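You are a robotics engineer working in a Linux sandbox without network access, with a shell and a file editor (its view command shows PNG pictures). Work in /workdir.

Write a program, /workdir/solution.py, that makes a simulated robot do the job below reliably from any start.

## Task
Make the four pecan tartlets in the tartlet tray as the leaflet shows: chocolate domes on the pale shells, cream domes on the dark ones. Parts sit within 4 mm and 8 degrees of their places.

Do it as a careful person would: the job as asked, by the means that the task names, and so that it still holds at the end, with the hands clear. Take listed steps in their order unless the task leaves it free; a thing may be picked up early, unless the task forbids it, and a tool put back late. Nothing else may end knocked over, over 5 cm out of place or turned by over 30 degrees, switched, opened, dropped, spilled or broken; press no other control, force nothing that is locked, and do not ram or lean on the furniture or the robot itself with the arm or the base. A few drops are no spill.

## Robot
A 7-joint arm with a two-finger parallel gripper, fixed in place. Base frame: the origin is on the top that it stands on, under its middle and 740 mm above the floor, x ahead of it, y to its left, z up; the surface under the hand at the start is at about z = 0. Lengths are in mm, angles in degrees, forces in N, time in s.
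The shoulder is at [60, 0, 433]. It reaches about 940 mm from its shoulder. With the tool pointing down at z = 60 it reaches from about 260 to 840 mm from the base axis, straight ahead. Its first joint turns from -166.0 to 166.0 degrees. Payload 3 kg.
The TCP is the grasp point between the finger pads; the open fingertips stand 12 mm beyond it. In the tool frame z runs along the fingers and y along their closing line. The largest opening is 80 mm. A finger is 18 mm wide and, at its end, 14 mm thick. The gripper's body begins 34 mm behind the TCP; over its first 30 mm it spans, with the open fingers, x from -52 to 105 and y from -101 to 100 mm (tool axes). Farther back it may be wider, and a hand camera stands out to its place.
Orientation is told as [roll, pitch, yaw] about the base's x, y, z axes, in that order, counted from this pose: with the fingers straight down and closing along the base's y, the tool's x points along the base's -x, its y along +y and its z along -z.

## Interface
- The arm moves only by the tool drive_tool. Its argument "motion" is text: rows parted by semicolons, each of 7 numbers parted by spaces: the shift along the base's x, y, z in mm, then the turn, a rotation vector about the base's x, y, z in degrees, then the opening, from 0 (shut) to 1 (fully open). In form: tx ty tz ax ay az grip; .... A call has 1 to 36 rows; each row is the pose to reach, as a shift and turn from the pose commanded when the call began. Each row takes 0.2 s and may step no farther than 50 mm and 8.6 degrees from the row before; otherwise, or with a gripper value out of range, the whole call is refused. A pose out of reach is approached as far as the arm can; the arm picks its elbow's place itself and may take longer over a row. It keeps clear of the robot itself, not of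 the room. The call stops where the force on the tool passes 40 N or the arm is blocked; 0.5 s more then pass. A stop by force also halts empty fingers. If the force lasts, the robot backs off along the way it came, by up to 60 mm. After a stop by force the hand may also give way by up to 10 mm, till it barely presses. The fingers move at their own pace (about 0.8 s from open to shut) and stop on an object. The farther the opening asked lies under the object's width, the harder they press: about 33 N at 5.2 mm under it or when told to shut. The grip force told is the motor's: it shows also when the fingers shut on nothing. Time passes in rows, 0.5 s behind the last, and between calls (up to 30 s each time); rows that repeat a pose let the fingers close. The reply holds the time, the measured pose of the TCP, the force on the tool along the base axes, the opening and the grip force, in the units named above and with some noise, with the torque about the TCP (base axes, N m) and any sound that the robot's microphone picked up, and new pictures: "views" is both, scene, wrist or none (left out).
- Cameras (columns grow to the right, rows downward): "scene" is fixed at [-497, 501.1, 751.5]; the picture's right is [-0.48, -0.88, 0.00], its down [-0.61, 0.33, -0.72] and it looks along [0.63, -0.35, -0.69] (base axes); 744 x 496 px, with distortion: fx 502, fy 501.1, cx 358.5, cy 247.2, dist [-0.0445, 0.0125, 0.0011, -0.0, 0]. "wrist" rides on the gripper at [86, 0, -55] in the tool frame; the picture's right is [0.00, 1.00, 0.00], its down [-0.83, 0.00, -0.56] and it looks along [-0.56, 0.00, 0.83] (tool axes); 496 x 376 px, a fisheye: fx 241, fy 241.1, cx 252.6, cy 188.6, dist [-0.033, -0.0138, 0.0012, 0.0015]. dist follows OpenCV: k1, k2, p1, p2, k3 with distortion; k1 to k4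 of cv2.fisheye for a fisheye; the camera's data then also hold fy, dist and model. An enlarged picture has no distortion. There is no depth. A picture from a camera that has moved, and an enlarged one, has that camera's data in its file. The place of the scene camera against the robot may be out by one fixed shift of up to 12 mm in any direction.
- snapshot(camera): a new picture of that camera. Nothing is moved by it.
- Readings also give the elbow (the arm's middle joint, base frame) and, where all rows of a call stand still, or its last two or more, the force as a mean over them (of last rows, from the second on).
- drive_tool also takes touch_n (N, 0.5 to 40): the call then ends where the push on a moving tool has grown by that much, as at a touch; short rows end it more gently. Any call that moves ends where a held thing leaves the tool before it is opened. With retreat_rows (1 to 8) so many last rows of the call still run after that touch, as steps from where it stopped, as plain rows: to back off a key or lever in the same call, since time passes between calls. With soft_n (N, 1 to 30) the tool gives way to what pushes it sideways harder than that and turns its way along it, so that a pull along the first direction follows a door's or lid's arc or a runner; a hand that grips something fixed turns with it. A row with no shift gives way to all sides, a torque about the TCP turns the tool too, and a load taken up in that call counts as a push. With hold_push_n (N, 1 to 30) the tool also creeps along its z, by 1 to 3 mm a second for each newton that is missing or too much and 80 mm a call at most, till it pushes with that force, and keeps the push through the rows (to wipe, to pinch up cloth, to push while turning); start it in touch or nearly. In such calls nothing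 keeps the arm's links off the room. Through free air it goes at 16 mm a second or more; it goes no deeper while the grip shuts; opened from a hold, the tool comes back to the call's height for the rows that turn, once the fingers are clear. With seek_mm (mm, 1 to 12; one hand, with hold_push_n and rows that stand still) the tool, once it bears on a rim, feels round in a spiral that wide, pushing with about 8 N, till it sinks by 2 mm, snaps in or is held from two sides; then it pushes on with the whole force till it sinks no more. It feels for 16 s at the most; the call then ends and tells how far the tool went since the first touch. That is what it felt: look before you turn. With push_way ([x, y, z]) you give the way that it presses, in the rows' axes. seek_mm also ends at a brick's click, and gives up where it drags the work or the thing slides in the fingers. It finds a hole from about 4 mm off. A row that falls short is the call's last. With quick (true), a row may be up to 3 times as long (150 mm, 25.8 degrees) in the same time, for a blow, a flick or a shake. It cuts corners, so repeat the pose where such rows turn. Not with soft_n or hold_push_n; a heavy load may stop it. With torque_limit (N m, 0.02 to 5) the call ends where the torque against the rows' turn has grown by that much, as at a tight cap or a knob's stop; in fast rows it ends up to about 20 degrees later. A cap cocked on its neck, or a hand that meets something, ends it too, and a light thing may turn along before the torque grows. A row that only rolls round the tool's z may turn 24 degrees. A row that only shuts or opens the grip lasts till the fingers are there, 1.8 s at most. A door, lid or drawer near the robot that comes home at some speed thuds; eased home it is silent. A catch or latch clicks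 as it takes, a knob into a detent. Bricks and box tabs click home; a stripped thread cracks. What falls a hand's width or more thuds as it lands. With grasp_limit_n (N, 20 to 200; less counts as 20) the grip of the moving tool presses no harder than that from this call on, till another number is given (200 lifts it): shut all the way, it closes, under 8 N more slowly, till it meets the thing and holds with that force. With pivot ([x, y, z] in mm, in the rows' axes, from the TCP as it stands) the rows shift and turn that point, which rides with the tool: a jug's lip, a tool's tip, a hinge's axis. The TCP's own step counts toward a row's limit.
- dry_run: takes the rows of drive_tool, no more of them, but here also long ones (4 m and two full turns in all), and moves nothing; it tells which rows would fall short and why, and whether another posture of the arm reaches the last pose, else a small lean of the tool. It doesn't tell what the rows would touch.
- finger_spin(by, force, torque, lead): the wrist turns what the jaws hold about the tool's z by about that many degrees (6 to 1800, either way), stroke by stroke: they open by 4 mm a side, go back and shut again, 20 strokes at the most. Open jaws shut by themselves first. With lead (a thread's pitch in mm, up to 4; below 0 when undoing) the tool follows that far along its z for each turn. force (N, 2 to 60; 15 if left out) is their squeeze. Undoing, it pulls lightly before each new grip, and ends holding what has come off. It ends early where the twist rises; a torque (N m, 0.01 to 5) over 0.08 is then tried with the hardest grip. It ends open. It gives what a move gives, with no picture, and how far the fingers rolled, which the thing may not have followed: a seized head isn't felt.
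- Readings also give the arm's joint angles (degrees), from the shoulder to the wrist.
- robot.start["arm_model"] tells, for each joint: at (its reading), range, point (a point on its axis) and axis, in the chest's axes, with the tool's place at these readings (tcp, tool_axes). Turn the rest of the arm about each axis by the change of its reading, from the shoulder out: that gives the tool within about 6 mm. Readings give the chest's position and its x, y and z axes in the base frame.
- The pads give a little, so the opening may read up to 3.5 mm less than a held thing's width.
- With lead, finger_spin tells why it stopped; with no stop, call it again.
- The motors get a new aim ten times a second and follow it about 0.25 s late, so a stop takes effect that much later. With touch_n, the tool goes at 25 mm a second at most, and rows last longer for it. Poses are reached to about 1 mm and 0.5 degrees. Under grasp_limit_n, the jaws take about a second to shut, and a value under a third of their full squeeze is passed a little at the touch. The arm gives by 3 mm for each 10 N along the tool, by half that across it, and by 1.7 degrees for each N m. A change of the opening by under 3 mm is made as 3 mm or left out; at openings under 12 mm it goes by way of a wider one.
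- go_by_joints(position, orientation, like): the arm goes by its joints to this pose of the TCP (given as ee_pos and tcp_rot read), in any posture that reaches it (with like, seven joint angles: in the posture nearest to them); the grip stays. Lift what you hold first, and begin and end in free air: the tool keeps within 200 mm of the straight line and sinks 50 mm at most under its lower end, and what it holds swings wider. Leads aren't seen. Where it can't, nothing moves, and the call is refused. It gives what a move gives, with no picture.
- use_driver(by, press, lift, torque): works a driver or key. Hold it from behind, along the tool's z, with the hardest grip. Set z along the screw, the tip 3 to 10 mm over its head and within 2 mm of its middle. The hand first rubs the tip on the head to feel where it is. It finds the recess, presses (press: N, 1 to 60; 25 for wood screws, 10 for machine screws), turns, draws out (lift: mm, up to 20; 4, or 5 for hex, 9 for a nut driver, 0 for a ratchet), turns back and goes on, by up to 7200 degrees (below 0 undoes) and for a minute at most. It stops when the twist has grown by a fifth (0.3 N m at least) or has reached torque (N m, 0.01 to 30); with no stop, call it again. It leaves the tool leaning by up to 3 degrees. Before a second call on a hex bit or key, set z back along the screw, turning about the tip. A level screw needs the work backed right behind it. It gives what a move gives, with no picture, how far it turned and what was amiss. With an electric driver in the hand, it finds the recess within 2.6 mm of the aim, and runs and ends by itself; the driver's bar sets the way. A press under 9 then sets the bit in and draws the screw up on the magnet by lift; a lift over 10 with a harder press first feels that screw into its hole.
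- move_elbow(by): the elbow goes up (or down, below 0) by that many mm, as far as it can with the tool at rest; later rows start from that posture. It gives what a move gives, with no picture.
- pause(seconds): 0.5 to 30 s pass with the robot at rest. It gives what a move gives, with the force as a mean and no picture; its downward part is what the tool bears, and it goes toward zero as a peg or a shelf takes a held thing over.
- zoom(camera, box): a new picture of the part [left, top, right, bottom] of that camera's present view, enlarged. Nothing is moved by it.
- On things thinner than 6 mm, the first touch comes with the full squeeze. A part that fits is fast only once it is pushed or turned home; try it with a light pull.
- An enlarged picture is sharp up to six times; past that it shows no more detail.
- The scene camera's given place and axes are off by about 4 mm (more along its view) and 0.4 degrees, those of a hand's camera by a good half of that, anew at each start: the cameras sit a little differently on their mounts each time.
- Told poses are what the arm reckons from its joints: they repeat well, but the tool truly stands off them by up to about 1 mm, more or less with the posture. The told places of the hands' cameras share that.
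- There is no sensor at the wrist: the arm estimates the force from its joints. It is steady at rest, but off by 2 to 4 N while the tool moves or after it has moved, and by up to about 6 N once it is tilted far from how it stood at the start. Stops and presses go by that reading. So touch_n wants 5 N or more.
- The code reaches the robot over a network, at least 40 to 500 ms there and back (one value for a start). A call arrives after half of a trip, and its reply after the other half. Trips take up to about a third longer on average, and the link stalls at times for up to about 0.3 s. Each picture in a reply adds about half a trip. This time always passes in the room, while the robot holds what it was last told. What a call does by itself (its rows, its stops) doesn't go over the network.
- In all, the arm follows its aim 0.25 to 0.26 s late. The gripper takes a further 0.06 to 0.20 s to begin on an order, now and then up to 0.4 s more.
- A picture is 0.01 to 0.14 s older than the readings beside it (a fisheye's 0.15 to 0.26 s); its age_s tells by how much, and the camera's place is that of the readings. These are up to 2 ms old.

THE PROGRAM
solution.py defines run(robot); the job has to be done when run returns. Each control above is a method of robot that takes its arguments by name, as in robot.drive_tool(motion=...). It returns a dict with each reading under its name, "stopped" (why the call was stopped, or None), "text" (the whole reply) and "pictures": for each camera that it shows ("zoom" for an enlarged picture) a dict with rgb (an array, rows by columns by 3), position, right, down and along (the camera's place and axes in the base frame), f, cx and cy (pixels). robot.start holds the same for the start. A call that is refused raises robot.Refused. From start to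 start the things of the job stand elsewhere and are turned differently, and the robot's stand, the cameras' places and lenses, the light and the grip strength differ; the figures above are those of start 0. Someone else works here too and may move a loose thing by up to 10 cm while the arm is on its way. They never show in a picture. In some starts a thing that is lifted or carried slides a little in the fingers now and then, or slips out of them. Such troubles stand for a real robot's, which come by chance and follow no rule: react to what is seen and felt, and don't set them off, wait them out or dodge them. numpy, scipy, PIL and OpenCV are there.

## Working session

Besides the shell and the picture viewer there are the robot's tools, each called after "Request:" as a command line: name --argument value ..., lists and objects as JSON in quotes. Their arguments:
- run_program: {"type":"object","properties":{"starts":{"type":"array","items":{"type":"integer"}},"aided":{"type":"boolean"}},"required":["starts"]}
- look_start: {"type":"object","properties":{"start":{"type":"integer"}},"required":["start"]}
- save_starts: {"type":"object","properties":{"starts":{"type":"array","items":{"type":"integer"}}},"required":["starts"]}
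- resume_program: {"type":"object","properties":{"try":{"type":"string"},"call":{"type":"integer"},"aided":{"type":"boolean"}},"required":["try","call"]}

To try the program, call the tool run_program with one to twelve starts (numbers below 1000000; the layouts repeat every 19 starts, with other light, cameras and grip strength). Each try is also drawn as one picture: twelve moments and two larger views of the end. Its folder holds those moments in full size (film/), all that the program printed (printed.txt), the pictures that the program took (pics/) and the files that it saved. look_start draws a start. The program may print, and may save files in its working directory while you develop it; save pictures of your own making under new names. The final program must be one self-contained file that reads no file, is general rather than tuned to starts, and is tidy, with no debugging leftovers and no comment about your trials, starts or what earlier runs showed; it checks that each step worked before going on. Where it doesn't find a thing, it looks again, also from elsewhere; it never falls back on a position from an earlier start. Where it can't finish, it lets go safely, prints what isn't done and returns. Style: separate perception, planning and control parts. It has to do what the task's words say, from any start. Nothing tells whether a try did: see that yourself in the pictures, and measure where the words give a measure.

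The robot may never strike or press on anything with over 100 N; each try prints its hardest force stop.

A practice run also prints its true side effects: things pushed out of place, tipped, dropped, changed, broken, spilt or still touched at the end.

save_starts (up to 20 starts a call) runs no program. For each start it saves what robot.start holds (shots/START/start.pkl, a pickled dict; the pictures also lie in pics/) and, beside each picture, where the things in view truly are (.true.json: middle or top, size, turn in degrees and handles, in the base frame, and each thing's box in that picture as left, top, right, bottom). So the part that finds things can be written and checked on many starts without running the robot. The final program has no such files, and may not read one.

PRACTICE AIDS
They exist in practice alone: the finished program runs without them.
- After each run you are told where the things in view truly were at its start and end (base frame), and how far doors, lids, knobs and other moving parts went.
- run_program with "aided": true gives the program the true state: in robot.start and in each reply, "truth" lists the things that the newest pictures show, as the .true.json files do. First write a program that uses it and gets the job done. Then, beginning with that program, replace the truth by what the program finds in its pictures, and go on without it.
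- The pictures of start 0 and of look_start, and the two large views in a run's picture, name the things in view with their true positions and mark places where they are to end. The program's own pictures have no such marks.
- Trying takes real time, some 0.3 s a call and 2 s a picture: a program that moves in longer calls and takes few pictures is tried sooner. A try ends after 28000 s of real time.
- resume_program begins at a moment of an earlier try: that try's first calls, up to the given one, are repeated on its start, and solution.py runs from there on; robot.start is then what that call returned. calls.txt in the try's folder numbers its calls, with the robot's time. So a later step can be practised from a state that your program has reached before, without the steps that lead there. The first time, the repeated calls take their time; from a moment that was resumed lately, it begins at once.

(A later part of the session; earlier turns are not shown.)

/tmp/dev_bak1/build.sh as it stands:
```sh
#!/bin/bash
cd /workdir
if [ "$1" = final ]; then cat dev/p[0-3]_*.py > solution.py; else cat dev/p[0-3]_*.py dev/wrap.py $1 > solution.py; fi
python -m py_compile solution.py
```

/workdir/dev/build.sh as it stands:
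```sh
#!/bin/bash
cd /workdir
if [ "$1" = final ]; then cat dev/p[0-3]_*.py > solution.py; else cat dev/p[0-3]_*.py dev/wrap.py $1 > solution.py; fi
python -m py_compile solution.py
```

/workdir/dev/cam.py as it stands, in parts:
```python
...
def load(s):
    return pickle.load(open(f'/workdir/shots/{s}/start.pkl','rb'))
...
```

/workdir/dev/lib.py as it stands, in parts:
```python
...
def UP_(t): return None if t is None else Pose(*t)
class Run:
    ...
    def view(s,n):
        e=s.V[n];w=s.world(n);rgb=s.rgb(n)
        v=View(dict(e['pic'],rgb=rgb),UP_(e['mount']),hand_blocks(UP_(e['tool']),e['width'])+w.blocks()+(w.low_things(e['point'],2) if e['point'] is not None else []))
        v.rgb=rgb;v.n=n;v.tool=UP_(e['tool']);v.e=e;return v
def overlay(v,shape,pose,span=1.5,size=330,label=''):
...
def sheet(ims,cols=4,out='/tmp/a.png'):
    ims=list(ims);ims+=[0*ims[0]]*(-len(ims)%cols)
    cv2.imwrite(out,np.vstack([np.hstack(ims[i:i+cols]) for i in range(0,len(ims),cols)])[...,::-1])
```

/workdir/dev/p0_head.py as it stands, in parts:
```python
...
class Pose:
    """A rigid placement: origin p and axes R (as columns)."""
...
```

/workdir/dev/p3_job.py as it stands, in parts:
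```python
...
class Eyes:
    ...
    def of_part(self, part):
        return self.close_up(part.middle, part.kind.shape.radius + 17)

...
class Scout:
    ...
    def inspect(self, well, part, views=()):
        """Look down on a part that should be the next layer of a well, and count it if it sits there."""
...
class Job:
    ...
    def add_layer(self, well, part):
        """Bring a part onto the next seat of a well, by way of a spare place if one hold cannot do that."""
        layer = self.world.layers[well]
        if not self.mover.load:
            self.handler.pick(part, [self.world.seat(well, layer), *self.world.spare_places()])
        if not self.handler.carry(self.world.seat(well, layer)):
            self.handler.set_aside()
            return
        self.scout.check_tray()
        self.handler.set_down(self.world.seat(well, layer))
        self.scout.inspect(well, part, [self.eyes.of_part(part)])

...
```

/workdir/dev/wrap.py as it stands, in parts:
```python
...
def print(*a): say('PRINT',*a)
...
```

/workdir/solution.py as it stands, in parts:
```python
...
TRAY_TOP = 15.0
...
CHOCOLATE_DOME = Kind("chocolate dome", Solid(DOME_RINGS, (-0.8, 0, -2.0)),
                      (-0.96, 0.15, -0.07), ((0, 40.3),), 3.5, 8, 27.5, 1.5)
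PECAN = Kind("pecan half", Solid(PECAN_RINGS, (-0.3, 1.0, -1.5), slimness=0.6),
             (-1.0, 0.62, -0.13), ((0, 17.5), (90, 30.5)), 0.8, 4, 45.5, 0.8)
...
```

```bash
cd /workdir; python - <<'E'
import re
p='dev/p3_job.py';s=open(p).read()
s=s.replace("""        self.scout.inspect(well, part, [self.eyes.of_part(part)])""","""        nested = part.kind.seat < TRAY_TOP  # may have lodged on a rim, which shows best from the side
        self.scout.inspect(well, part, [self.eyes.of_part(part)] if nested else [])""")
open(p,'w').write(s)
E
sed -i 's/ m%.0f.%(p.kind.name\[:4\],d,p.misfit)/'"'"'%(p.kind.name[:4],d)/' dev/t_survey.py; tail -3 dev/t_survey.py; ls runs | head -50; timeout 500 python dev/t_survey.py 2>&1 | cut -c1-260 | head -40; dev/build.sh
```

```text
        t=min((t for t in T if t['name'] in NAMES),key=lambda t:np.linalg.norm(t['centre'][:2]-p.pose.p[:2]));d=np.linalg.norm(t['centre'][:2]-p.pose.p[:2])
        o.append('%s %.0f'%(p.kind.name[:4],d)+('' if NAMES[t['name']] is p.kind and d<12 else ' WRONG %s'%p.pose.p))
    print('   ',len(parts),'; '.join(o))
002_start1
003_start10
004_start6
005_start1
006_start6
007_start2
008_start2
009_start0
009_start13
009_start5
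009_start9
010_start1
011_start1
012_start1
012_start2
013_start2
013_start7
014_start1
015_start1
016_start1
017_start1
018_start1
runs/009_start0/survey.pkl [ 5.1  0.1 -0. ] leaf [475.2 349.8  -0. ] -51.0 0.0 tray [255.9 145.6   0. ] -51.3 0.946257197696737 t 3.4 0.5 1.2
    [([256.0, 146.0, 8.0], -51.0)]
    16 peca 0; peca 1; dark 1; fill 2; choc 1; peca 1; fill 2; fill 2; fill 4; choc 6; pale 4; crea 3; peca 0; pale 2; dark 2; crea 2
runs/009_start13/survey.pkl [ 5.1  0.  -0. ] leaf [ 507.8 -264.     0. ] -135.5 0.0 tray [347.1 -18.9   0. ] -139.6 0.9854677565849228 t 3.2 0.6 1.3
    [([347.0, -21.0, 8.0], -140.0)]
    16 peca 1; crea 2; dark 3; crea 1; peca 1; peca 1; choc 4; choc 6; fill 4; peca 1; dark 5; fill 3; fill 5; pale 7; fill 3; pale 3
runs/009_start5/survey.pkl [ 5.   0.1 -0. ] leaf [507.1 260.3   0. ] -77.0 0.0 tray [237.  128.4   0. ] -88.2 0.995575221238938 t 3.1 0.5 1.3
    [([239.0, 131.0, 8.0], -88.0)]
    16 peca 1; crea 2; crea 2; peca 2; fill 3; dark 1; choc 4; peca 2; pale 1; choc 4; peca 3; dark 2; fill 1; fill 2; pale 3; fill 6
runs/009_start9/survey.pkl [5.1 0.1 0. ] leaf [554.6 272.8   0. ] -90.4 0.0 tray [243.5 174.4   0. ] -90.1 0.9568788501026694 t 3.3 0.5 1.2
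    [([245.0, 176.0, 8.0], -90.0)]
    16 choc 2; peca 74 WRONG [ 214.2 -231.4   14. ]; fill 1; peca 1; choc 5; crea 2; dark 2; crea 2; dark 2; peca 2; peca 2; pale 1; fill 2; pale 1; fill 2; fill 6
```

Request:
run_program --starts '[1]' --aided true

```text
start 1: the program ran to its end; ended at 778 s after 619 calls; force stops 0; side effects: none; picture: runs/019_start1/film.png
truly, at the start (base frame, mm): tartlet tray middle [328.0, 4.0, 8.0], turned -130.0 degrees; plain tartlet shell middle [641.0, 268.0, 16.0], turned 43.0 degrees; pecan filling disc middle [808.0, 275.0, 8.0], turned -112.0 degrees; chocolate dome middle [77.0, -459.0, 12.0], turned 165.0 degrees; pecan half middle [153.0, -146.0, 19.0], turned -129.0 degrees; cocoa tartlet shell middle [349.0, 249.0, 10.0], turned 0.0 degrees; pecan filling disc middle [416.0, 353.0, 8.0], turned -152.0 degrees; bourbon cream dome middle [279.0, -237.0, 12.0], turned 28.0 degrees; pecan half middle [102.0, -201.0, 19.0], turned -137.0 degrees; cocoa tartlet shell middle [477.0, 115.0, 16.0], turned -104.0 degrees; pecan filling disc middle [579.0, -13.0, 8.0], turned -148.0 degrees; bourbon cream dome middle [216.0, -297.0, 13.0], turned 92.0 degrees; plain tartlet shell middle [536.0, 224.0, 16.0], turned 38.0 degrees; pecan filling disc middle [600.0, 173.0, 14.0], turned 171.0 degrees; chocolate dome middle [95.0, -341.0, 15.0], turned 57.0 degrees; pecan half middle [1.0, -311.0, 19.0], turned -137.0 degrees
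truly, at the end (base frame, mm): tartlet tray middle [328.0, 4.0, 8.0], turned -130.0 degrees; plain tartlet shell middle [341.0, -66.0, 17.0], turned 133.0 degrees; pecan filling disc middle [401.0, 1.0, 19.0], turned 18.0 degrees; chocolate dome middle [330.0, 60.0, 35.0], turned 43.0 degrees; pecan half middle [150.0, -149.0, 19.0], turned -129.0 degrees; cocoa tartlet shell middle [400.0, 2.0, 17.0], turned -61.0 degrees; pecan filling disc middle [342.0, -65.0, 19.0], turned 43.0 degrees; bourbon cream dome middle [273.0, -9.0, 35.0], turned 67.0 degrees; pecan half middle [273.0, -8.0, 49.0], turned -132.0 degrees; cocoa tartlet shell middle [272.0, -9.0, 17.0], turned 99.0 degrees; pecan filling disc middle [273.0, -8.0, 19.0], turned 14.0 degrees; bourbon cream dome middle [401.0, 2.0, 35.0], turned 106.0 degrees; pecan half middle [330.0, 59.0, 49.0], turned 50.0 degrees; plain tartlet shell middle [331.0, 61.0, 17.0], turned 167.0 degrees; pecan filling disc middle [331.0, 61.0, 19.0], turned 159.0 degrees; chocolate dome middle [343.0, -66.0, 35.0], turned 90.0 degrees
calls 619 real 448 cpu 52 layers [3, 4, 4, 4] troubles 12
```

```bash
cd /workdir; cut -c1-210 runs/019_start1/log.txt
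```

```text
[25] SURVEY tray [326.7   2.8   0. ] -130.2 mount [ 1.2  0.7 -0.4] loose 16
[29] locate 1 sup 0.92/0.92 at [477.9 116.3   7.8] tilt 1.5 d 4.8/1.5 err [0.6 1.1 1.3] T 0  
[29] == grasps dark shell [478. 116.   6.] 676 [ 15  34   4 146  21  -9 -14] lean 8 w 57 cost 2.8
[32] locate 2 sup 0.94/0.96 at [477.4 115.3   7.6] tilt 1.2 d 1.9/1.2 err [0.6 0.5 1.1] T 0  
[34] locate 3 sup 0.95/0.95 at [477.5 115.2   7.5] tilt 1.4 d 1.5/1.4 err [0.7 0.3 1. ] T 0  
[39] GRIP True 56.8>56.9/0.1 56.5>56.2/1.0
[41] watch_load 1 sup 0.94/0.94 at [477.2 114.8  42.9] tilt 1.7 d 1.2/1.7 err [ 0.5 -0.2  1.4] T 0  F1.1
[41] seatings [271.7  -9.7   7.5] 74 [ 16  34   2 152 126  -4  38] cost 2.0
[45] watch_load 1 sup 0.92/0.92 at [271.   -9.5  43.9] tilt 0.4 d 0.3/0.4 err [-0.   0.5  1.4] T 2  F1.2
[46] tray sup 0.99 share 0.51 [327.4   3.7   0.4] -130.1
[56] tray sup 1.00 share 0.85 [328.1   2.8   0.2] -130.2
[57] inspect 2 sup 0.93/0.93 at [272.5  -8.8   7.9] tilt 1.0 d 0.5/1.0 err [0.6 0.1 0.4] T 0  off [-0.3 -0.8  0.4]  dark shell (45, -34) 
[61] locate 1 sup 0.99/0.99 at [536.6 222.1   8.1] tilt 0.5 d 5.1/0.5 err [ 0.6 -1.8  1.6] T 0  
[61] == grasps pale shell [537. 222.   6.] 732 [ 28  39  -3 130   0   1  15] lean 8 w 57 cost 2.3
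[64] locate 2 sup 0.99/0.99 at [536.1 222.7   7.9] tilt 1.4 d 2.1/1.4 err [ 0.3 -1.3  1.4] T 0  
[66] locate 3 sup 0.99/0.99 at [536.  222.9   7.9] tilt 1.5 d 1.9/1.5 err [ 0.2 -1.1  1.4] T 0  
[71] GRIP True 56.8>56.9/0.1 56.5>56.2/1.1
[73] watch_load 1 sup 0.87/0.87 at [536.2 223.3  42.4] tilt 2.2 d 1.3/2.1 err [ 0.5 -0.5  0.9] T 0  F1.0
[73] seatings [331.1  59.2   7.5] 169 [-10  29   4 161 -46  -3 -99] cost 1.8
[78] watch_load 1 sup 0.93/0.93 at [331.1  59.2  43.4] tilt 1.0 d 0.4/1.0 err [0.2 0.3 1.9] T 2  F1.3
[79] tray sup 0.98 share 0.32 [327.8   4.    0.9] -130.2
[88] tray sup 1.00 share 0.68 [328.4   2.6   0. ] -130.2
[89] inspect 2 sup 0.99/0.98 at [331.4  60.4   8.6] tilt 0.4 d 1.1/0.4 err [ 0.4 -0.6  1.1] T 0  off [-1.1 -1.   1.1]  pale shell (-45, -34) 
[93] locate 1 sup 1.00/1.00 at [640.6 268.3   8.1] tilt 1.5 d 5.1/1.5 err [-0.1  0.2  1.6] T 0  
[93] == grasps pale shell [641. 268.   6.] 748 [ 16  49   7 105   0  19 -44] lean 8 w 57 cost 2.2
[96] locate 2 sup 0.99/1.00 at [641.1 267.5   7.8] tilt 0.8 d 2.0/0.8 err [ 0.2 -0.4  1.3] T 0  
[98] locate 3 sup 1.00/1.00 at [641.2 267.4   7.6] tilt 0.9 d 1.6/0.9 err [ 0.3 -0.4  1.1] T 0  
[103] GRIP True 56.8>56.9/0.1 56.5>56.6/1.4
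[105] watch_load 1 sup 0.93/0.93 at [641.3 268.1  41.9] tilt 1.2 d 1.0/1.2 err [1.4 0.3 1.4] T 0  F1.2
[105] seatings [342.2 -67.9   7.5] 183 [ -28   28    2  159  -44    2 -136] cost 1.7
[110] watch_load 1 sup 0.94/0.94 at [342.2 -67.6  43.5] tilt 0.2 d 0.8/0.1 err [-0.8  0.4  1. ] T 1  F1.6
[111] tray sup 0.91 share 0.33 [327.6   3.9  -0. ] -130.2
[120] tray sup 1.00 share 0.59 [328.5   2.4   0.6] -130.1
[121] inspect 2 sup 0.99/1.00 at [341.6 -66.2   8.7] tilt 1.2 d 1.4/1.2 err [ 0.8 -0.3  1.2] T 0  off [-1.1 -1.5  1.2]  pale shell (45, 56) 
[125] locate 1 sup 0.93/0.93 at [350.1 248.    3. ] tilt 0.5 d 1.1/0.5 err [ 1.2 -1.   2.5] T 0  
[125] == grasps dark shell [350. 248.   6.] 625 [ 40  31   0 152   0  -3  65] lean 0 w 57 cost 1.7
[128] locate 2 sup 0.97/1.00 at [349.8 248.2   1.4] tilt 0.5 d 4.6/0.5 err [ 0.9 -0.8  0.9] T 0  
[128] == grasps dark shell [350. 248.   0.] 624 [ 40  31   0 152   0  -3  65] lean 0 w 57 cost 1.6
[131] locate 3 sup 0.98/1.00 at [349.8 248.1   1.1] tilt 0.3 d 1.1/0.3 err [ 0.8 -0.8  0.6] T 0  
[133] locate 4 sup 0.99/1.00 at [349.7 248.2   1.2] tilt 0.4 d 1.2/0.4 err [ 0.8 -0.8  0.7] T 0  
[138] GRIP True 56.8>56.9/0.1 56.5>56.6/1.3
[140] watch_load 1 sup 0.93/0.93 at [349.3 247.5  42.1] tilt 1.1 d 0.9/1.2 err [ 0.4 -0.6  0.6] T 0  F1.5
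[140] seatings [400.3   0.7   7.5] 107 [  3  30  -2 158   0  -8  86] cost 1.5
[143] watch_load 1 sup 0.94/0.94 at [399.9   0.6  42.2] tilt 0.4 d 0.3/0.2 err [-0.1 -0.5  0.7] T 1  F0.9
[144] tray sup 0.98 share 0.19 [327.8   2.4   0.2] -130.1
[153] tray sup 1.00 share 0.26 [328.3   2.1   0.4] -130.2
[154] inspect 2 sup 0.95/0.96 at [399.6   0.5   8. ] tilt 1.0 d 0.6/1.0 err [ 0.7 -1.4  0.5] T 0  off [ 0.  -0.5  0.5]  dark shell (-45, 56) 
[158] locate 1 sup 1.00/1.00 at [579.5 -15.3   1.9] tilt 0.3 d 1.2/0.3 err [ 0.5 -2.3  1.4] T 0  
[158] == grasps filling disc [579. -15.   0.] 427 [ -1  39  -2 130 -20   2  39] lean 8 w 47.3 cost 2.7
[161] locate 2 sup 0.97/0.95 at [579.7 -14.8   2.2] tilt 0.6 d 2.2/0.6 err [ 0.7 -1.9  1.7] T 0  
[163] locate 3 sup 0.97/0.96 at [579.7 -14.8   2. ] tilt 0.9 d 2.0/0.9 err [ 0.8 -1.8  1.5] T 0  
[170] GRIP True 47.1>47.2/0.5 46.8>47.2/0.5 46.5>46.4/1.3
[172] watch_load 1 sup 1.00/1.00 at [580.3 -14.9  42.6] tilt 1.2 d 1.8/1.2 err [ 1.4 -0.9  1.1] T 0  F1.2
[172] seatings [273.3 -10.3  11.5] 77 [ -21   33   -2  152 -127   -4  -35] cost 1.5
[177] watch_load 1 sup 0.95/0.95 at [273.   -9.6  43.7] tilt 0.4 d 0.1/0.4 err [0.1 0.4 1.2] T 1  F1.4
[178] tray sup 0.95 share 0.23 [328.3   3.7   0.2] -130.4
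[187] tray sup 1.00 share 0.49 [327.3   2.   -0.4] -130.2
[188] inspect 2 sup 1.00/1.00 at [273.3 -10.   13.7] tilt 2.2 d 2.6/2.2 err [ 0.  -1.9  2.2] T 0  off [-0.9  0.2  2.2]  filling disc (45, -34) 
[193] locate 1 sup 1.00/1.00 at [599.5 173.1   7.2] tilt 0.4 d 4.2/0.4 err [-0.4  0.   0.7] T 0  
[193] == grasps filling disc [600. 173.   6.] 743 [   6   44   11  112  -19   32 -180] lean 8 w 47.3 cost 2.3
[196] locate 2 sup 0.95/0.91 at [599.8 172.8   8. ] tilt 0.6 d 2.0/0.6 err [-0.3 -0.3  1.5] T 0  
[198] locate 3 sup 0.94/0.93 at [599.7 172.8   7.9] tilt 0.9 d 1.9/0.9 err [-0.4 -0.3  1.4] T 0  
[201] GRIP True 47.1>47.2/1.3
[203] watch_load 1 sup 0.96/0.96 at [598.5 172.6  42.8] tilt 0.9 d 1.0/1.0 err [-1.6 -1.4  1.3] T 0  F1.3
[203] seatings [330.4  58.3  11.5] 176 [  -6   29    3  157  -67    5 -135] cost 1.3
[209] watch_load 1 sup 0.87/0.87 at [329.8  59.2  43.1] tilt 0.2 d 0.3/0.3 err [-1.2 -0.8  0.6] T 1  F0.9
[210] tray sup 0.98 share 0.19 [327.2   3.3   0.5] -130.3
[220] tray sup 1.00 share 0.51 [328.1   2.5  -0.3] -130.2
[221] inspect 2 sup 0.89/1.00 at [330.9  59.2  14.7] tilt 4.6 d 3.3/4.6 err [ 0.1 -0.3  3.2] T 0  off [-0.7 -0.6  3.2]  filling disc (-45, -34) 
[225] locate 1 sup 1.00/1.00 at [417.1 351.8   2. ] tilt 0.7 d 1.1/0.7 err [ 1.1 -1.1  1.5] T 0  
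[225] == grasps filling disc [417. 352.   0.] 719 [ 47  38  -2 135   0  -1  11] lean 8 w 47.3 cost 2.2
[228] locate 2 sup 0.97/0.94 at [416.9 352.4   2.3] tilt 0.9 d 2.4/0.9 err [ 1.  -0.6  1.8] T 0  
[230] locate 3 sup 0.98/0.99 at [417.  352.6   2. ] tilt 1.2 d 2.0/1.2 err [ 1.1 -0.4  1.5] T 0  
[235] GRIP True 47.1>47.2/0.6 46.8>45.2/3.3
[237] watch_load 1 sup 1.00/1.00 at [419.2 354.2  41.7] tilt 0.7 d 1.7/0.6 err [2.3 1.3 1.2] T 0  F3.6
[237] seatings [341.8 -68.   11.5] 192 [  5  30  -1 160  47  -7  87] cost 1.4
[242] watch_load 1 sup 0.95/0.95 at [341.  -67.5  42.5] tilt 0.8 d 0.3/0.5 err [-2.  -1.4  1. ] T 1  F4.6
[243] tray sup 0.99 share 0.24 [327.6   3.8   0.9] -130.5
[252] tray sup 1.00 share 0.27 [328.1   2.7   0.5] -130.3
[253] inspect 2 sup 1.00/1.00 at [342.5 -65.4  13.1] tilt 0.7 d 2.5/0.7 err [ 0.4 -0.4  1.6] T 0  off [-2.3 -1.   1.6]  filling disc (45, 56) 
[258] locate 1 sup 1.00/1.00 at [807.8 275.2   2.5] tilt 0.4 d 0.8/0.4 err [-0.2  0.1  2. ] T 0  
[258] == grasps filling disc [808. 275.   0.] 213 [ 15  72   5  60   0  32 -22] lean 15 w 47.3 cost 2.2
[261] locate 2 sup 0.98/0.97 at [808.4 274.5   2.8] tilt 1.2 d 2.9/1.2 err [ 0.5 -0.4  2.3] T 0  
[263] locate 3 sup 0.99/1.00 at [808.7 274.5   2.6] tilt 1.4 d 2.6/1.4 err [ 0.8 -0.4  2.1] T 0  
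[268] GRIP True 47.1>47.2/0.9 46.8>45.6/3.7
[270] watch_load 1 sup 1.00/1.00 at [810.3 276.1  41.8] tilt 0.6 d 2.4/0.7 err [2.3 1.2 1.3] T 0  F3.6
[270] seatings [399.9   0.9  11.5] 72 [  -5   28    3  150    0   15 -171] cost 0.8
[276] watch_load 1 sup 0.79/0.79 at [399.2   1.7  42. ] tilt 1.3 d 0.4/1.1 err [-2.6  0.7  0.5] T 1  F4.2
[277] tray sup 0.64 share 0.06 [327.9   2.8   0.4] -130.3
[286] tray sup 1.00 share 0.39 [328.6   2.9   1.1] -130.2
[287] inspect 2 sup 1.00/1.00 at [401.4   1.2  13.6] tilt 0.6 d 2.8/0.6 err [0.3 0.2 2.1] T 0  off [-0.6  0.6  2.1]  filling disc (-45, 56) 
[291] locate 1 sup 1.00/1.00 at [ 279.5 -238.     5.8] tilt 4.2 d 3.0/4.2 err [ 0.4 -0.4  2.8] T 10  
[291] == grasps cream dome [ 279. -238.    6.] 1109 [ -66   30    6  154  -43    4 -131] lean 8 w 42 cost 2.5
[294] locate 2 sup 1.00/1.00 at [ 278.2 -237.     5.5] tilt 8.0 d 1.7/8.0 err [ 0.2 -0.8  2.4] T 10  
[294] == grasps cream dome [ 278. -237.    6.] 1170 [ -77   31   19  150  -40   19 -134] lean 8 w 42 cost 2.8
[297] locate 3 sup 1.00/1.00 at [ 277.8 -236.9    5.4] tilt 9.0 d 0.4/0.9 err [-0.1 -0.8  2.3] T 10  
[299] locate 4 sup 1.00/1.00 at [ 277.8 -236.8    5.2] tilt 9.1 d 0.2/0.2 err [-0.1 -0.7  2. ] T 10  
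[304] GRIP True 41.8>42.1/0.5 41.5>41.3/1.2
[306] watch_load 1 sup 1.00/1.00 at [ 277.7 -235.8   43.2] tilt 9.8 d 1.0/1.3 err [-0.2  0.2  1.1] T 10  F0.6
[306] seatings [273.6  -9.5  26. ] 70 [ -19   33   -1  153 -127    0  -47] cost 1.1
[310] watch_load 1 sup 0.86/0.86 at [272.9  -8.6  44.4] tilt 1.3 d 0.5/1.4 err [-0.9  0.5  0.4] T 0  F1.7
[311] tray sup 0.99 share 0.26 [327.9   3.5   0.3] -130.4
[319] tray sup 1.00 share 0.51 [327.6   2.1  -0.5] -130.2
[320] inspect 1 sup 1.00/1.00 at [272.5 -10.3  27.6] tilt 0.9 d 2.3/0.9 err [-0.3 -1.3  1.6] T 0  off [-0.   0.   1.6]  cream dome (45, -34) 
[325] locate 1 sup 0.97/0.97 at [  93.3 -341.     7.2] tilt 0.8 d 4.4/0.8 err [-1.7 -0.1  1.2] T 0  
[325] == grasps chocolate dome [  93. -341.    6.] 536 [ -85   30   -5  151  -44    4 -182] lean 8 w 42 cost 2.3
[328] locate 2 sup 0.95/0.93 at [  93.3 -340.5    6.4] tilt 5.0 d 0.6/5.0 err [-1.2 -0.1  0.4] T 0  
[330] locate 3 sup 0.88/0.79 at [  94.2 -340.1    5.9] tilt 8.1 d 1.0/8.1 err [-1.6 -0.1 -0.2] T 0  
[331] STOP drive_tool stopped in row 7: the force on the tool changed by as much as was asked; th [92.9, -342.0, 25.4] [-0.4, 0.0, 0.9] 0.6
[331] PRINT the fingers met something at a chocolate dome
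[341] locate 1 sup 0.99/0.99 at [  75.5 -460.8    4.9] tilt 0.2 d 2.3/0.2 err [-0.5 -0.8  1.9] T 10  
[341] == grasps chocolate dome [  75. -461.    6.] 691 [-86  37  -1 141   0  -6   6] lean 8 w 42 cost 1.9
[344] locate 2 sup 0.96/0.94 at [  74.  -460.2    4.8] tilt 8.6 d 2.0/8.6 err [-1.1 -1.1  1.7] T 10  
[344] == grasps chocolate dome [  74. -460.    5.] 674 [-86  36  -1 137   0   6 -38] lean 8 w 42 cost 1.9
[347] locate 3 sup 0.95/0.92 at [  73.9 -460.1    4.8] tilt 10.1 d 0.1/1.7 err [-1.  -1.2  1.7] T 10  
[349] locate 4 sup 0.95/0.95 at [  73.9 -460.1    4.8] tilt 10.6 d 0.1/0.4 err [-0.9 -1.2  1.7] T 10  
[351] GRIP True 38.0>40.2/16.7
[353] watch_load 1 sup 0.81/0.81 at [  73.8 -460.3   44.5] tilt 11.5 d 0.2/1.1 err [-0.8 -0.4  1.3] T 10  F17.0
[353] seatings [330.7  58.4  26. ] 177 [  -8   30    4  156  -69    4 -120] cost 1.0
[359] watch_load 1 sup 0.97/0.97 at [330.4  59.1  45.1] tilt 1.2 d 0.3/1.1 err [-0.4  0.1  1.1] T 2  F16.7
[360] tray sup 0.97 share 0.14 [327.5   3.4   0.5] -130.2
[368] tray sup 1.00 share 0.48 [328.6   2.5  -0.3] -130.2
[369] inspect 1 sup 1.00/1.00 at [331.2  59.9  29. ] tilt 1.4 d 3.1/1.4 err [1.1 0.1 3. ] T 0  off [-0.6 -1.3  3. ]  chocolate dome (-45, -34) 
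[373] locate 1 sup 1.00/1.00 at [  93.4 -345.3    7. ] tilt 8.3 d 2.1/4.8 err [-0.8 -1.7  0.9] T 0  
[373] == grasps chocolate dome [  93. -345.    7.] 563 [-85  31   0 156   0  -8  77] lean 8 w 42 cost 2.1
[376] locate 2 sup 0.96/0.92 at [  92.5 -344.5    8.2] tilt 4.8 d 1.7/4.0 err [-1.1 -1.   2.1] T 0  
[376] == grasps chocolate dome [  92. -345.    6.] 559 [-64  32  -9 156  21  -6  84] lean 8 w 42 cost 1.9
[380] locate 3 sup 0.88/0.82 at [  91.8 -344.6    7.3] tilt 2.6 d 1.5/2.6 err [-0.8 -0.6  1.3] T 0  
[382] locate 4 sup 0.88/0.86 at [  91.8 -344.4    7.3] tilt 2.0 d 1.3/2.0 err [-1.  -0.7  1.3] T 0  
[384] GRIP True 38.0>40.6/17.1
[386] watch_load 1 sup 0.96/0.96 at [  90.7 -343.7   43.3] tilt 1.0 d 1.2/0.9 err [-2.2  0.3  1.3] T 0  F16.5
[386] seatings [342.3 -68.   26. ] 197 [  5  32   0 154  75  -4  75] cost 1.1
[390] watch_load 1 sup 0.99/0.99 at [341.6 -67.6  44.6] tilt 0.4 d 0.2/0.3 err [-1.4 -0.6  0.6] T 1  F17.0
[391] tray sup 1.00 share 0.19 [328.1   4.1   0.5] -130.5
[399] tray sup 1.00 share 0.30 [328.    2.9   0.4] -130.2
[400] inspect 1 sup 1.00/1.00 at [342.7 -65.7  28.8] tilt 0.4 d 3.1/0.4 err [ 0.8 -0.7  2.8] T 0  off [-2.2 -0.4  2.8]  chocolate dome (45, 56) 
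[404] locate 1 sup 1.00/1.00 at [ 214.6 -299.7    6.2] tilt 5.8 d 3.2/5.8 err [-0.1  0.2  2.1] T 12  
[404] == grasps cream dome [ 215. -300.    6.] 515 [ -66   31    2  158    0   -7 -132] lean 8 w 42 cost 1.6
[407] locate 2 sup 1.00/1.00 at [ 213.8 -298.     5.6] tilt 11.0 d 1.9/14.1 err [ 0.1 -0.1  1.5] T 12  
[407] == grasps cream dome [ 214. -298.    6.] 650 [ -51   29   -7  149    0   19 -187] lean 8 w 42 cost 1.5
[412] locate 3 sup 1.00/1.00 at [ 213.5 -298.     6.1] tilt 11.9 d 0.6/0.9 err [-0.1 -0.2  1.9] T 12  
[414] locate 4 sup 1.00/1.00 at [ 213.5 -297.9    6.1] tilt 11.7 d 0.1/0.2 err [-0.1 -0.1  1.9] T 12  
[425] GRIP True 41.8>42.1/0.0 41.5>42.1/0.1 41.2>41.3/0.8 40.9>41.0/0.1 40.6>40.6/1.3
[427] watch_load 1 sup 0.97/0.97 at [ 213.  -297.7   45.5] tilt 12.6 d 1.0/0.8 err [-0.5  1.   1.3] T 12  F1.3
[427] seatings [399.8   1.1  26. ] 104 [ -12   30    8  155    0    0 -144] cost 0.6
[431] watch_load 1 sup 0.59/0.59 at [398.8   1.1  44.7] tilt 0.5 d 0.4/0.5 err [-0.2  1.   0.7] T 0  F0.8
[432] tray sup 1.00 share 0.09 [328.7   3.7   0.5] -130.3
[440] tray sup 1.00 share 0.41 [328.6   3.    0.9] -130.2
[441] inspect 1 sup 1.00/1.00 at [401.7   1.8  27.1] tilt 1.6 d 1.8/1.6 err [0.7 0.  1.1] T 0  off [-1.5  0.5  1.1]  cream dome (-45, 56) 
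[445] locate 1 sup 1.00/1.00 at [ 150.6 -149.6   14.9] tilt 0.4 d 1.4/1.9 err [ 0.6 -0.6  0.9] T 0 dyaw 0.3 
[445] == grasps pecan half [ 151. -150.   14.] 0
[445] == grasps pecan half [ 151. -150.   14.] 0
[445] == grasps pecan half [ 151. -150.   14.] 0
[445] == grasps pecan half [ 151. -150.   14.] 0
[445] PRINT found no way to take a pecan half
[452] locate 1 sup 1.00/1.00 at [  99.7 -205.2   14.7] tilt 0.8 d 0.8/1.7 err [-0.3 -1.2  0.7] T 0 dyaw 0.3 
[452] == grasps pecan half [ 100. -205.   14.] 27 [-114   32   26  158  -68   35 -151] lean 28 w 33 cost 6.1
[458] locate 2 sup 1.00/1.00 at [  99.9 -205.2   16.2] tilt 0.6 d 2.2/0.6 err [-0.1 -1.1  2.2] T 0 dyaw 0.6 
[460] locate 3 sup 0.99/0.97 at [ 100.  -205.    16.1] tilt 0.9 d 2.1/1.0 err [-0.1 -0.9  2.1] T 0 dyaw 0.4 
[462] GRIP True 29.0>30.0/8.3
[464] watch_load 1 sup 0.85/0.85 at [  99.3 -204.3   41. ] tilt 4.0 d 0.8/4.1 err [-0.9 -0.1  1. ] T 1 dyaw 0.3 F8.4
[464] seatings [273.5  -9.4  44. ] 7 [ -72   37   39  161  -41   28 -129] cost 2.0
[467] watch_load 1 sup 0.93/0.93 at [273.   -8.8  62.7] tilt 2.4 d 0.3/3.0 err [-0.2 -0.8  0.7] T 4 dyaw 1.3 F8.3
[468] tray sup 0.98 share 0.21 [328.3   2.7   0.8] -130.4
[477] tray sup 1.00 share 0.64 [328.2   2.5  -0.7] -130.2
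[478] inspect 1 sup 1.00/1.00 at [273.9  -8.7  44.3] tilt 1.0 d 1.3/1.9 err [ 1.  -0.6  0.3] T 0 dyaw -0.2 off [-1.5 -0.2  0.3] yaw -2.0 pecan half (45, -34) 
[482] locate 1 sup 1.00/1.00 at [  49.4 -259.8   14.9] tilt 0.7 d 1.2/1.9 err [ 0.4 -0.9  0.9] T 0 dyaw 0.2 
[482] == grasps pecan half [  49. -260.   14.] 154 [-125   30   20  157    1   18 -157] lean 28 w 20 cost 3.3
[488] locate 2 sup 0.93/0.85 at [  48.8 -259.4   15.3] tilt 1.1 d 1.5/1.2 err [-0.2 -0.3  1.3] T 0 dyaw 0.6 
[490] locate 3 sup 0.93/0.83 at [  48.6 -259.4   15.5] tilt 2.4 d 1.5/2.4 err [-0.3 -0.3  1.5] T 0 dyaw 0.8 
[492] GRIP True 16.0>18.3/14.6
[494] watch_load 1 sup 0.88/0.88 at [  49.  -258.9   41.7] tilt 4.8 d 0.8/4.7 err [-0.8  0.4  1.7] T 0 dyaw -0.3 F14.9
[494] seatings [331.3  58.8  44. ] 5 [   0   27   14  151  -42   38 -173] cost 1.1
[499] watch_load 1 sup 0.86/0.86 at [330.5  59.1  63. ] tilt 2.4 d 0.4/2.2 err [-0.4 -0.8  1. ] T 5 dyaw -0.9 F14.6
[500] tray sup 0.97 share 0.39 [326.9   2.5   1. ] -130.3
[508] tray sup 1.00 share 0.50 [328.3   2.9  -0.6] -130.2
[509] inspect 1 sup 0.99/0.99 at [330.3  59.4  45.5] tilt 1.0 d 1.7/1.3 err [0.3 0.4 1.5] T 0 dyaw 0.4 off [ 0.6 -1.   1.5] yaw 0.7 pecan half (-45, -34) 
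[514] locate 1 sup 1.00/1.00 at [  -1.6 -315.    15. ] tilt 0.8 d 1.1/2.8 err [-0.6 -1.1  1. ] T 0 dyaw 0.4 
[514] == grasps pecan half [  -2. -315.   14.] 175 [-112   30    8  158    0   -1 -148] lean 8 w 20 cost 2.8
[517] locate 2 sup 1.00/1.00 at [  -2.1 -314.5   15.9] tilt 1.1 d 2.0/1.1 err [-1.  -0.5  1.9] T 0 dyaw 0.2 
[519] locate 3 sup 1.00/1.00 at [  -2.2 -314.4   15.8] tilt 1.1 d 1.8/1.1 err [-1.1 -0.4  1.8] T 0 dyaw 0.3 
[521] GRIP True 16.0>17.9/16.6
[523] watch_load 1 sup 0.96/0.96 at [  -1.4 -313.8   42.6] tilt 2.3 d 1.2/2.6 err [-0.2  0.3  1.6] T 1 dyaw -0.8 F17.4
[523] seatings [342.  -67.6  44. ] 19 [  -4   26  -16  157  -69    2 -180] cost 1.5
[527] watch_load 1 sup 0.89/0.89 at [341.4 -67.4  64.4] tilt 0.3 d 0.2/0.7 err [-0.6 -0.4  1.4] T 3 dyaw -1.1 F16.9
[528] tray sup 1.00 share 0.24 [328.1   3.3   0.6] -130.4
[537] tray sup 1.00 share 0.53 [327.9   2.7   0.2] -130.1
[538] inspect 1 sup 1.00/1.00 at [343.3 -68.1  45.5] tilt 0.6 d 2.4/0.7 off [-0.8  1.4  1.5] yaw 0.2 pecan half (45, 56) 
[542] locate 1 sup 1.00/1.00 at [ 150.4 -149.7   14.8] tilt 0.7 d 1.1/0.7 err [ 0.5 -0.8  0.8] T 0 dyaw 0.3 
[542] == grasps pecan half [ 150. -150.   14.] 0
[542] == grasps pecan half [ 150. -150.   14.] 0
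[542] == grasps pecan half [ 150. -150.   14.] 0
[542] == grasps pecan half [ 150. -150.   14.] 0
[542] PRINT found no way to take a pecan half
[549] locate 1 sup 1.00/1.00 at [ 150.3 -149.9   14.7] tilt 0.8 d 1.1/0.8 err [ 0.3 -1.   0.7] T 0 dyaw 0.3 
[549] == grasps pecan half [ 150. -150.   14.] 0
[549] == grasps pecan half [ 150. -150.   14.] 0
[549] == grasps pecan half [ 150. -150.   14.] 0
[549] == grasps pecan half [ 150. -150.   14.] 0
[549] PRINT found no way to take a pecan half
[556] locate 1 sup 1.00/1.00 at [ 150.2 -149.9   14.8] tilt 0.8 d 1.1/0.8 err [ 0.2 -0.9  0.8] T 0 dyaw 0.3 
[556] == grasps pecan half [ 150. -150.   14.] 0
[556] == grasps pecan half [ 150. -150.   14.] 0
[556] == grasps pecan half [ 150. -150.   14.] 0
[556] == grasps pecan half [ 150. -150.   14.] 0
[556] PRINT found no way to take a pecan half
[563] locate 1 sup 1.00/1.00 at [ 150.4 -149.9   14.8] tilt 0.5 d 1.1/0.5 err [ 0.3 -1.   0.8] T 0 dyaw 0.3 
[563] == grasps pecan half [ 150. -150.   14.] 0
[563] == grasps pecan half [ 150. -150.   14.] 0
[563] == grasps pecan half [ 150. -150.   14.] 0
[563] == grasps pecan half [ 150. -150.   14.] 0
[563] PRINT found no way to take a pecan half
[570] locate 1 sup 1.00/1.00 at [ 150.4 -150.    14.8] tilt 0.7 d 1.2/0.7 err [ 0.4 -1.1  0.8] T 0 dyaw 0.3 
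[570] == grasps pecan half [ 150. -150.   14.] 0
[570] == grasps pecan half [ 150. -150.   14.] 0
[570] == grasps pecan half [ 150. -150.   14.] 0
[570] == grasps pecan half [ 150. -150.   14.] 0
[570] PRINT found no way to take a pecan half
[577] locate 1 sup 1.00/1.00 at [ 150.3 -150.    14.7] tilt 0.7 d 1.1/0.7 err [ 0.3 -1.   0.7] T 0 dyaw 0.3 
[577] == grasps pecan half [ 150. -150.   14.] 0
[577] == grasps pecan half [ 150. -150.   14.] 0
[577] == grasps pecan half [ 150. -150.   14.] 0
[577] == grasps pecan half [ 150. -150.   14.] 0
[577] PRINT found no way to take a pecan half
[584] locate 1 sup 1.00/1.00 at [ 150.4 -149.9   14.7] tilt 0.7 d 1.0/0.7 err [ 0.3 -1.   0.7] T 0 dyaw 0.3 
[584] == grasps pecan half [ 150. -150.   14.] 0
[584] == grasps pecan half [ 150. -150.   14.] 0
[584] == grasps pecan half [ 150. -150.   14.] 0
[584] == grasps pecan half [ 150. -150.   14.] 0
[584] PRINT found no way to take a pecan half
[591] locate 1 sup 1.00/1.00 at [ 150.1 -149.9   14.8] tilt 0.6 d 1.3/0.6 err [ 0.1 -1.   0.8] T 0 dyaw 0.3 
[591] == grasps pecan half [ 150. -150.   14.] 0
[591] == grasps pecan half [ 150. -150.   14.] 0
[591] == grasps pecan half [ 150. -150.   14.] 0
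[591] == grasps pecan half [ 150. -150.   14.] 0
[591] PRINT found no way to take a pecan half
[598] locate 1 sup 1.00/1.00 at [ 150.2 -150.1   15.1] tilt 0.7 d 1.3/0.7 err [ 0.1 -1.1  1.1] T 0 dyaw 0.3 
[598] == grasps pecan half [ 150. -150.   14.] 0
[598] == grasps pecan half [ 150. -150.   14.] 0
[598] == grasps pecan half [ 150. -150.   14.] 0
[598] == grasps pecan half [ 150. -150.   14.] 0
[598] PRINT found no way to take a pecan half
[604] tray sup 1.00 share 0.27 [327.9   2.4   0.3] -130.2
[605] inspect 1 sup 1.00/1.00 at [401.3   0.4  26.9] tilt 2.0 d 1.9/2.0 err [ 0.2 -1.3  0.9] T 0  off [-0.9  1.   0.9]  cream dome (-45, 56) 
[608] tray sup 1.00 share 0.32 [327.8   2.1   0.2] -130.2
[609] inspect 1 sup 1.00/1.00 at [343.2 -68.8  45.4] tilt 0.4 d 2.2/0.5 off [-0.8  1.6  1.4] yaw 0.3 pecan half (45, 56) 
[612] tray sup 1.00 share 0.55 [328.1   2.3  -0.7] -130.2
[613] inspect 1 sup 1.00/1.00 at [330.3  58.8  45.4] tilt 0.5 d 1.5/0.7 err [ 0.3 -0.3  1.4] T 0 dyaw 0.3 off [ 0.4 -0.7  1.4] yaw 0.5 pecan half (-45, -34) 
[616] tray sup 1.00 share 0.64 [328.3   2.7  -0.4] -130.2
[617] inspect 1 sup 1.00/1.00 at [274.   -8.5  44.4] tilt 1.0 d 1.9/2.2 err [ 1.  -0.5  0.4] T 0 dyaw -0.1 off [-1.5 -0.3  0.4] yaw -2.0 pecan half (45, -34) 
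[619] PRINT not done at the well (-45, 56): pecan half
```

View /workdir/runs/019_start1/film.png

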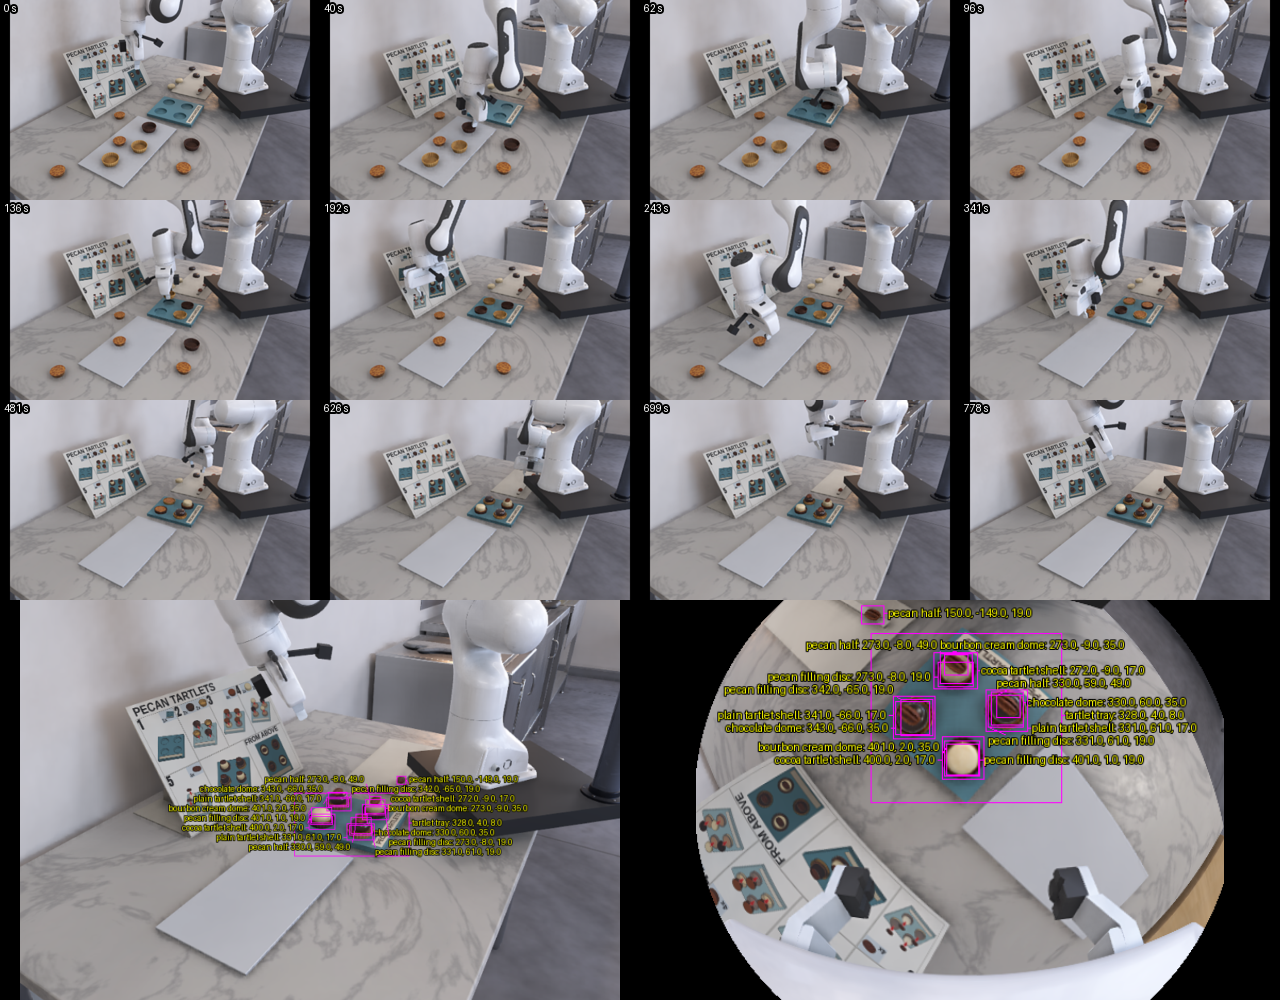

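```bash
cd /workdir; ls shots; python - <<'E'
import json,glob,numpy as np,pickle
for s in sorted(map(int,[d.split('/')[1] for d in glob.glob('shots/*')])):
    T=[]
    for f in glob.glob(f'shots/{s}/**/*.true.json',recursive=True):
        j=json.load(open(f))
        for t in (j if isinstance(j,list) else j.get('things',j)):
            c=t.get('centre') or t.get('middle')
            if not any(a['name']==t['name'] and np.linalg.norm(np.subtract(a['centre'],c))<5 for a in T): T.append(t)
    print(s,len(T),'tray',[(t['centre'][:2],t['yaw']) for t in T if t['name']=='tartlet tray'],'pec',[(*map(int,t['centre'][:2]),int(t['yaw'])) for t in T if t['name']=='pecan half'], set(t['name'] for t in T)-{'pecan half','tartlet tray','plain tartlet shell','cocoa tartlet shell','pecan filling disc','bourbon cream dome','chocolate dome'})
E
```

```text
0
1
10
11
12
13
14
16
17
18
2
3
4
5
6
7
8
9
0 16 tray [([256.0, 146.0], -51.0)] pec [(319, -69, -39), (374, -120, -47), (429, -171, -39)] set()
1 16 tray [([328.0, 4.0], -130.0)] pec [(153, -146, -129), (102, -201, -137), (1, -311, -137)] set()
2 16 tray [([313.0, 131.0], -97.0)] pec [(215, -58, -86), (215, -133, -94), (215, -207, -86)] set()
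3 16 tray [([233.0, 141.0], -95.0)] pec [(185, -59, -85), (186, -134, -93), (187, -208, -85)] set()
4 16 tray [([367.0, -36.0], 45.0)] pec [(192, -107, -132), (139, -159, -140), (85, -211, -132)] set()
5 16 tray [([239.0, 131.0], -88.0)] pec [(215, -58, -86), (215, -133, -94), (215, -207, -86), (215, -282, -94)] {'leaflet'}
6 16 tray [([272.0, 222.0], -89.0)] pec [(189, 2, -87), (188, -73, -95), (187, -147, -87), (185, -222, -95)] set()
7 16 tray [([274.0, 28.0], -87.0)] pec [(204, -153, -88), (202, -228, -96), (199, -302, -88)] set()
8 16 tray [([270.0, 144.0], -87.0)] pec [(191, -50, -83), (195, -125, -91), (198, -200, -83)] set()
9 16 tray [([245.0, 176.0], -90.0)] pec [(215, -8, -86), (215, -83, -94)] {'leaflet'}
10 16 tray [([441.0, -290.0], 0.0)] pec [(250, -188, -175), (175, -188, 177), (100, -189, -175)] set()
11 16 tray [([302.0, 135.0], -97.0)] pec [(215, -58, -86), (215, -133, -94), (215, -207, -86)] set()
12 16 tray [([272.0, 176.0], -89.0)] pec [(215, -8, -86), (215, -83, -94), (215, -157, -86)] set()
13 16 tray [([347.0, -21.0], -140.0)] pec [(182, -122, -131), (129, -175, -139)] {'leaflet'}
14 15 tray [([328.0, 3.0], -141.0)] pec [(182, -122, -131), (129, -175, -139), (76, -228, -131)] {'shell board'}
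16 16 tray [([232.0, 123.0], -87.0)] pec [(202, -69, -88), (200, -144, -96), (198, -218, -88)] set()
17 16 tray [([222.0, 132.0], -93.0)] pec [(196, -52, -82), (201, -126, -90), (206, -201, -82), (211, -275, -90)] set()
18 16 tray [([363.0, -52.0], -134.0)] pec [(182, -122, -131), (129, -175, -139), (76, -228, -131)] set()
```

```bash
cd /workdir; cat > /tmp/v.py <<'E'
exec(open('/workdir/dev/lib.py').read())
R=Run('019')
ims=[]
for f in R.fits:
    if f['kind'][0]=='chocolate dome' and f['who']=='locate':
        v=R.view(f['views'][-1]);ims.append(overlay(v,CHOCOLATE_DOME.shape,UP_(f['pose']),label='tilt %.0f T%s'%(UP_(f['pose']).tilt,f['truth'].get('tilt')),size=300))
ims.append(overlay(R.view(445),PECAN.shape,Pose((150,-150,14)),size=300))
sheet(ims)
E
python /tmp/v.py
```

```text
(no output)
```

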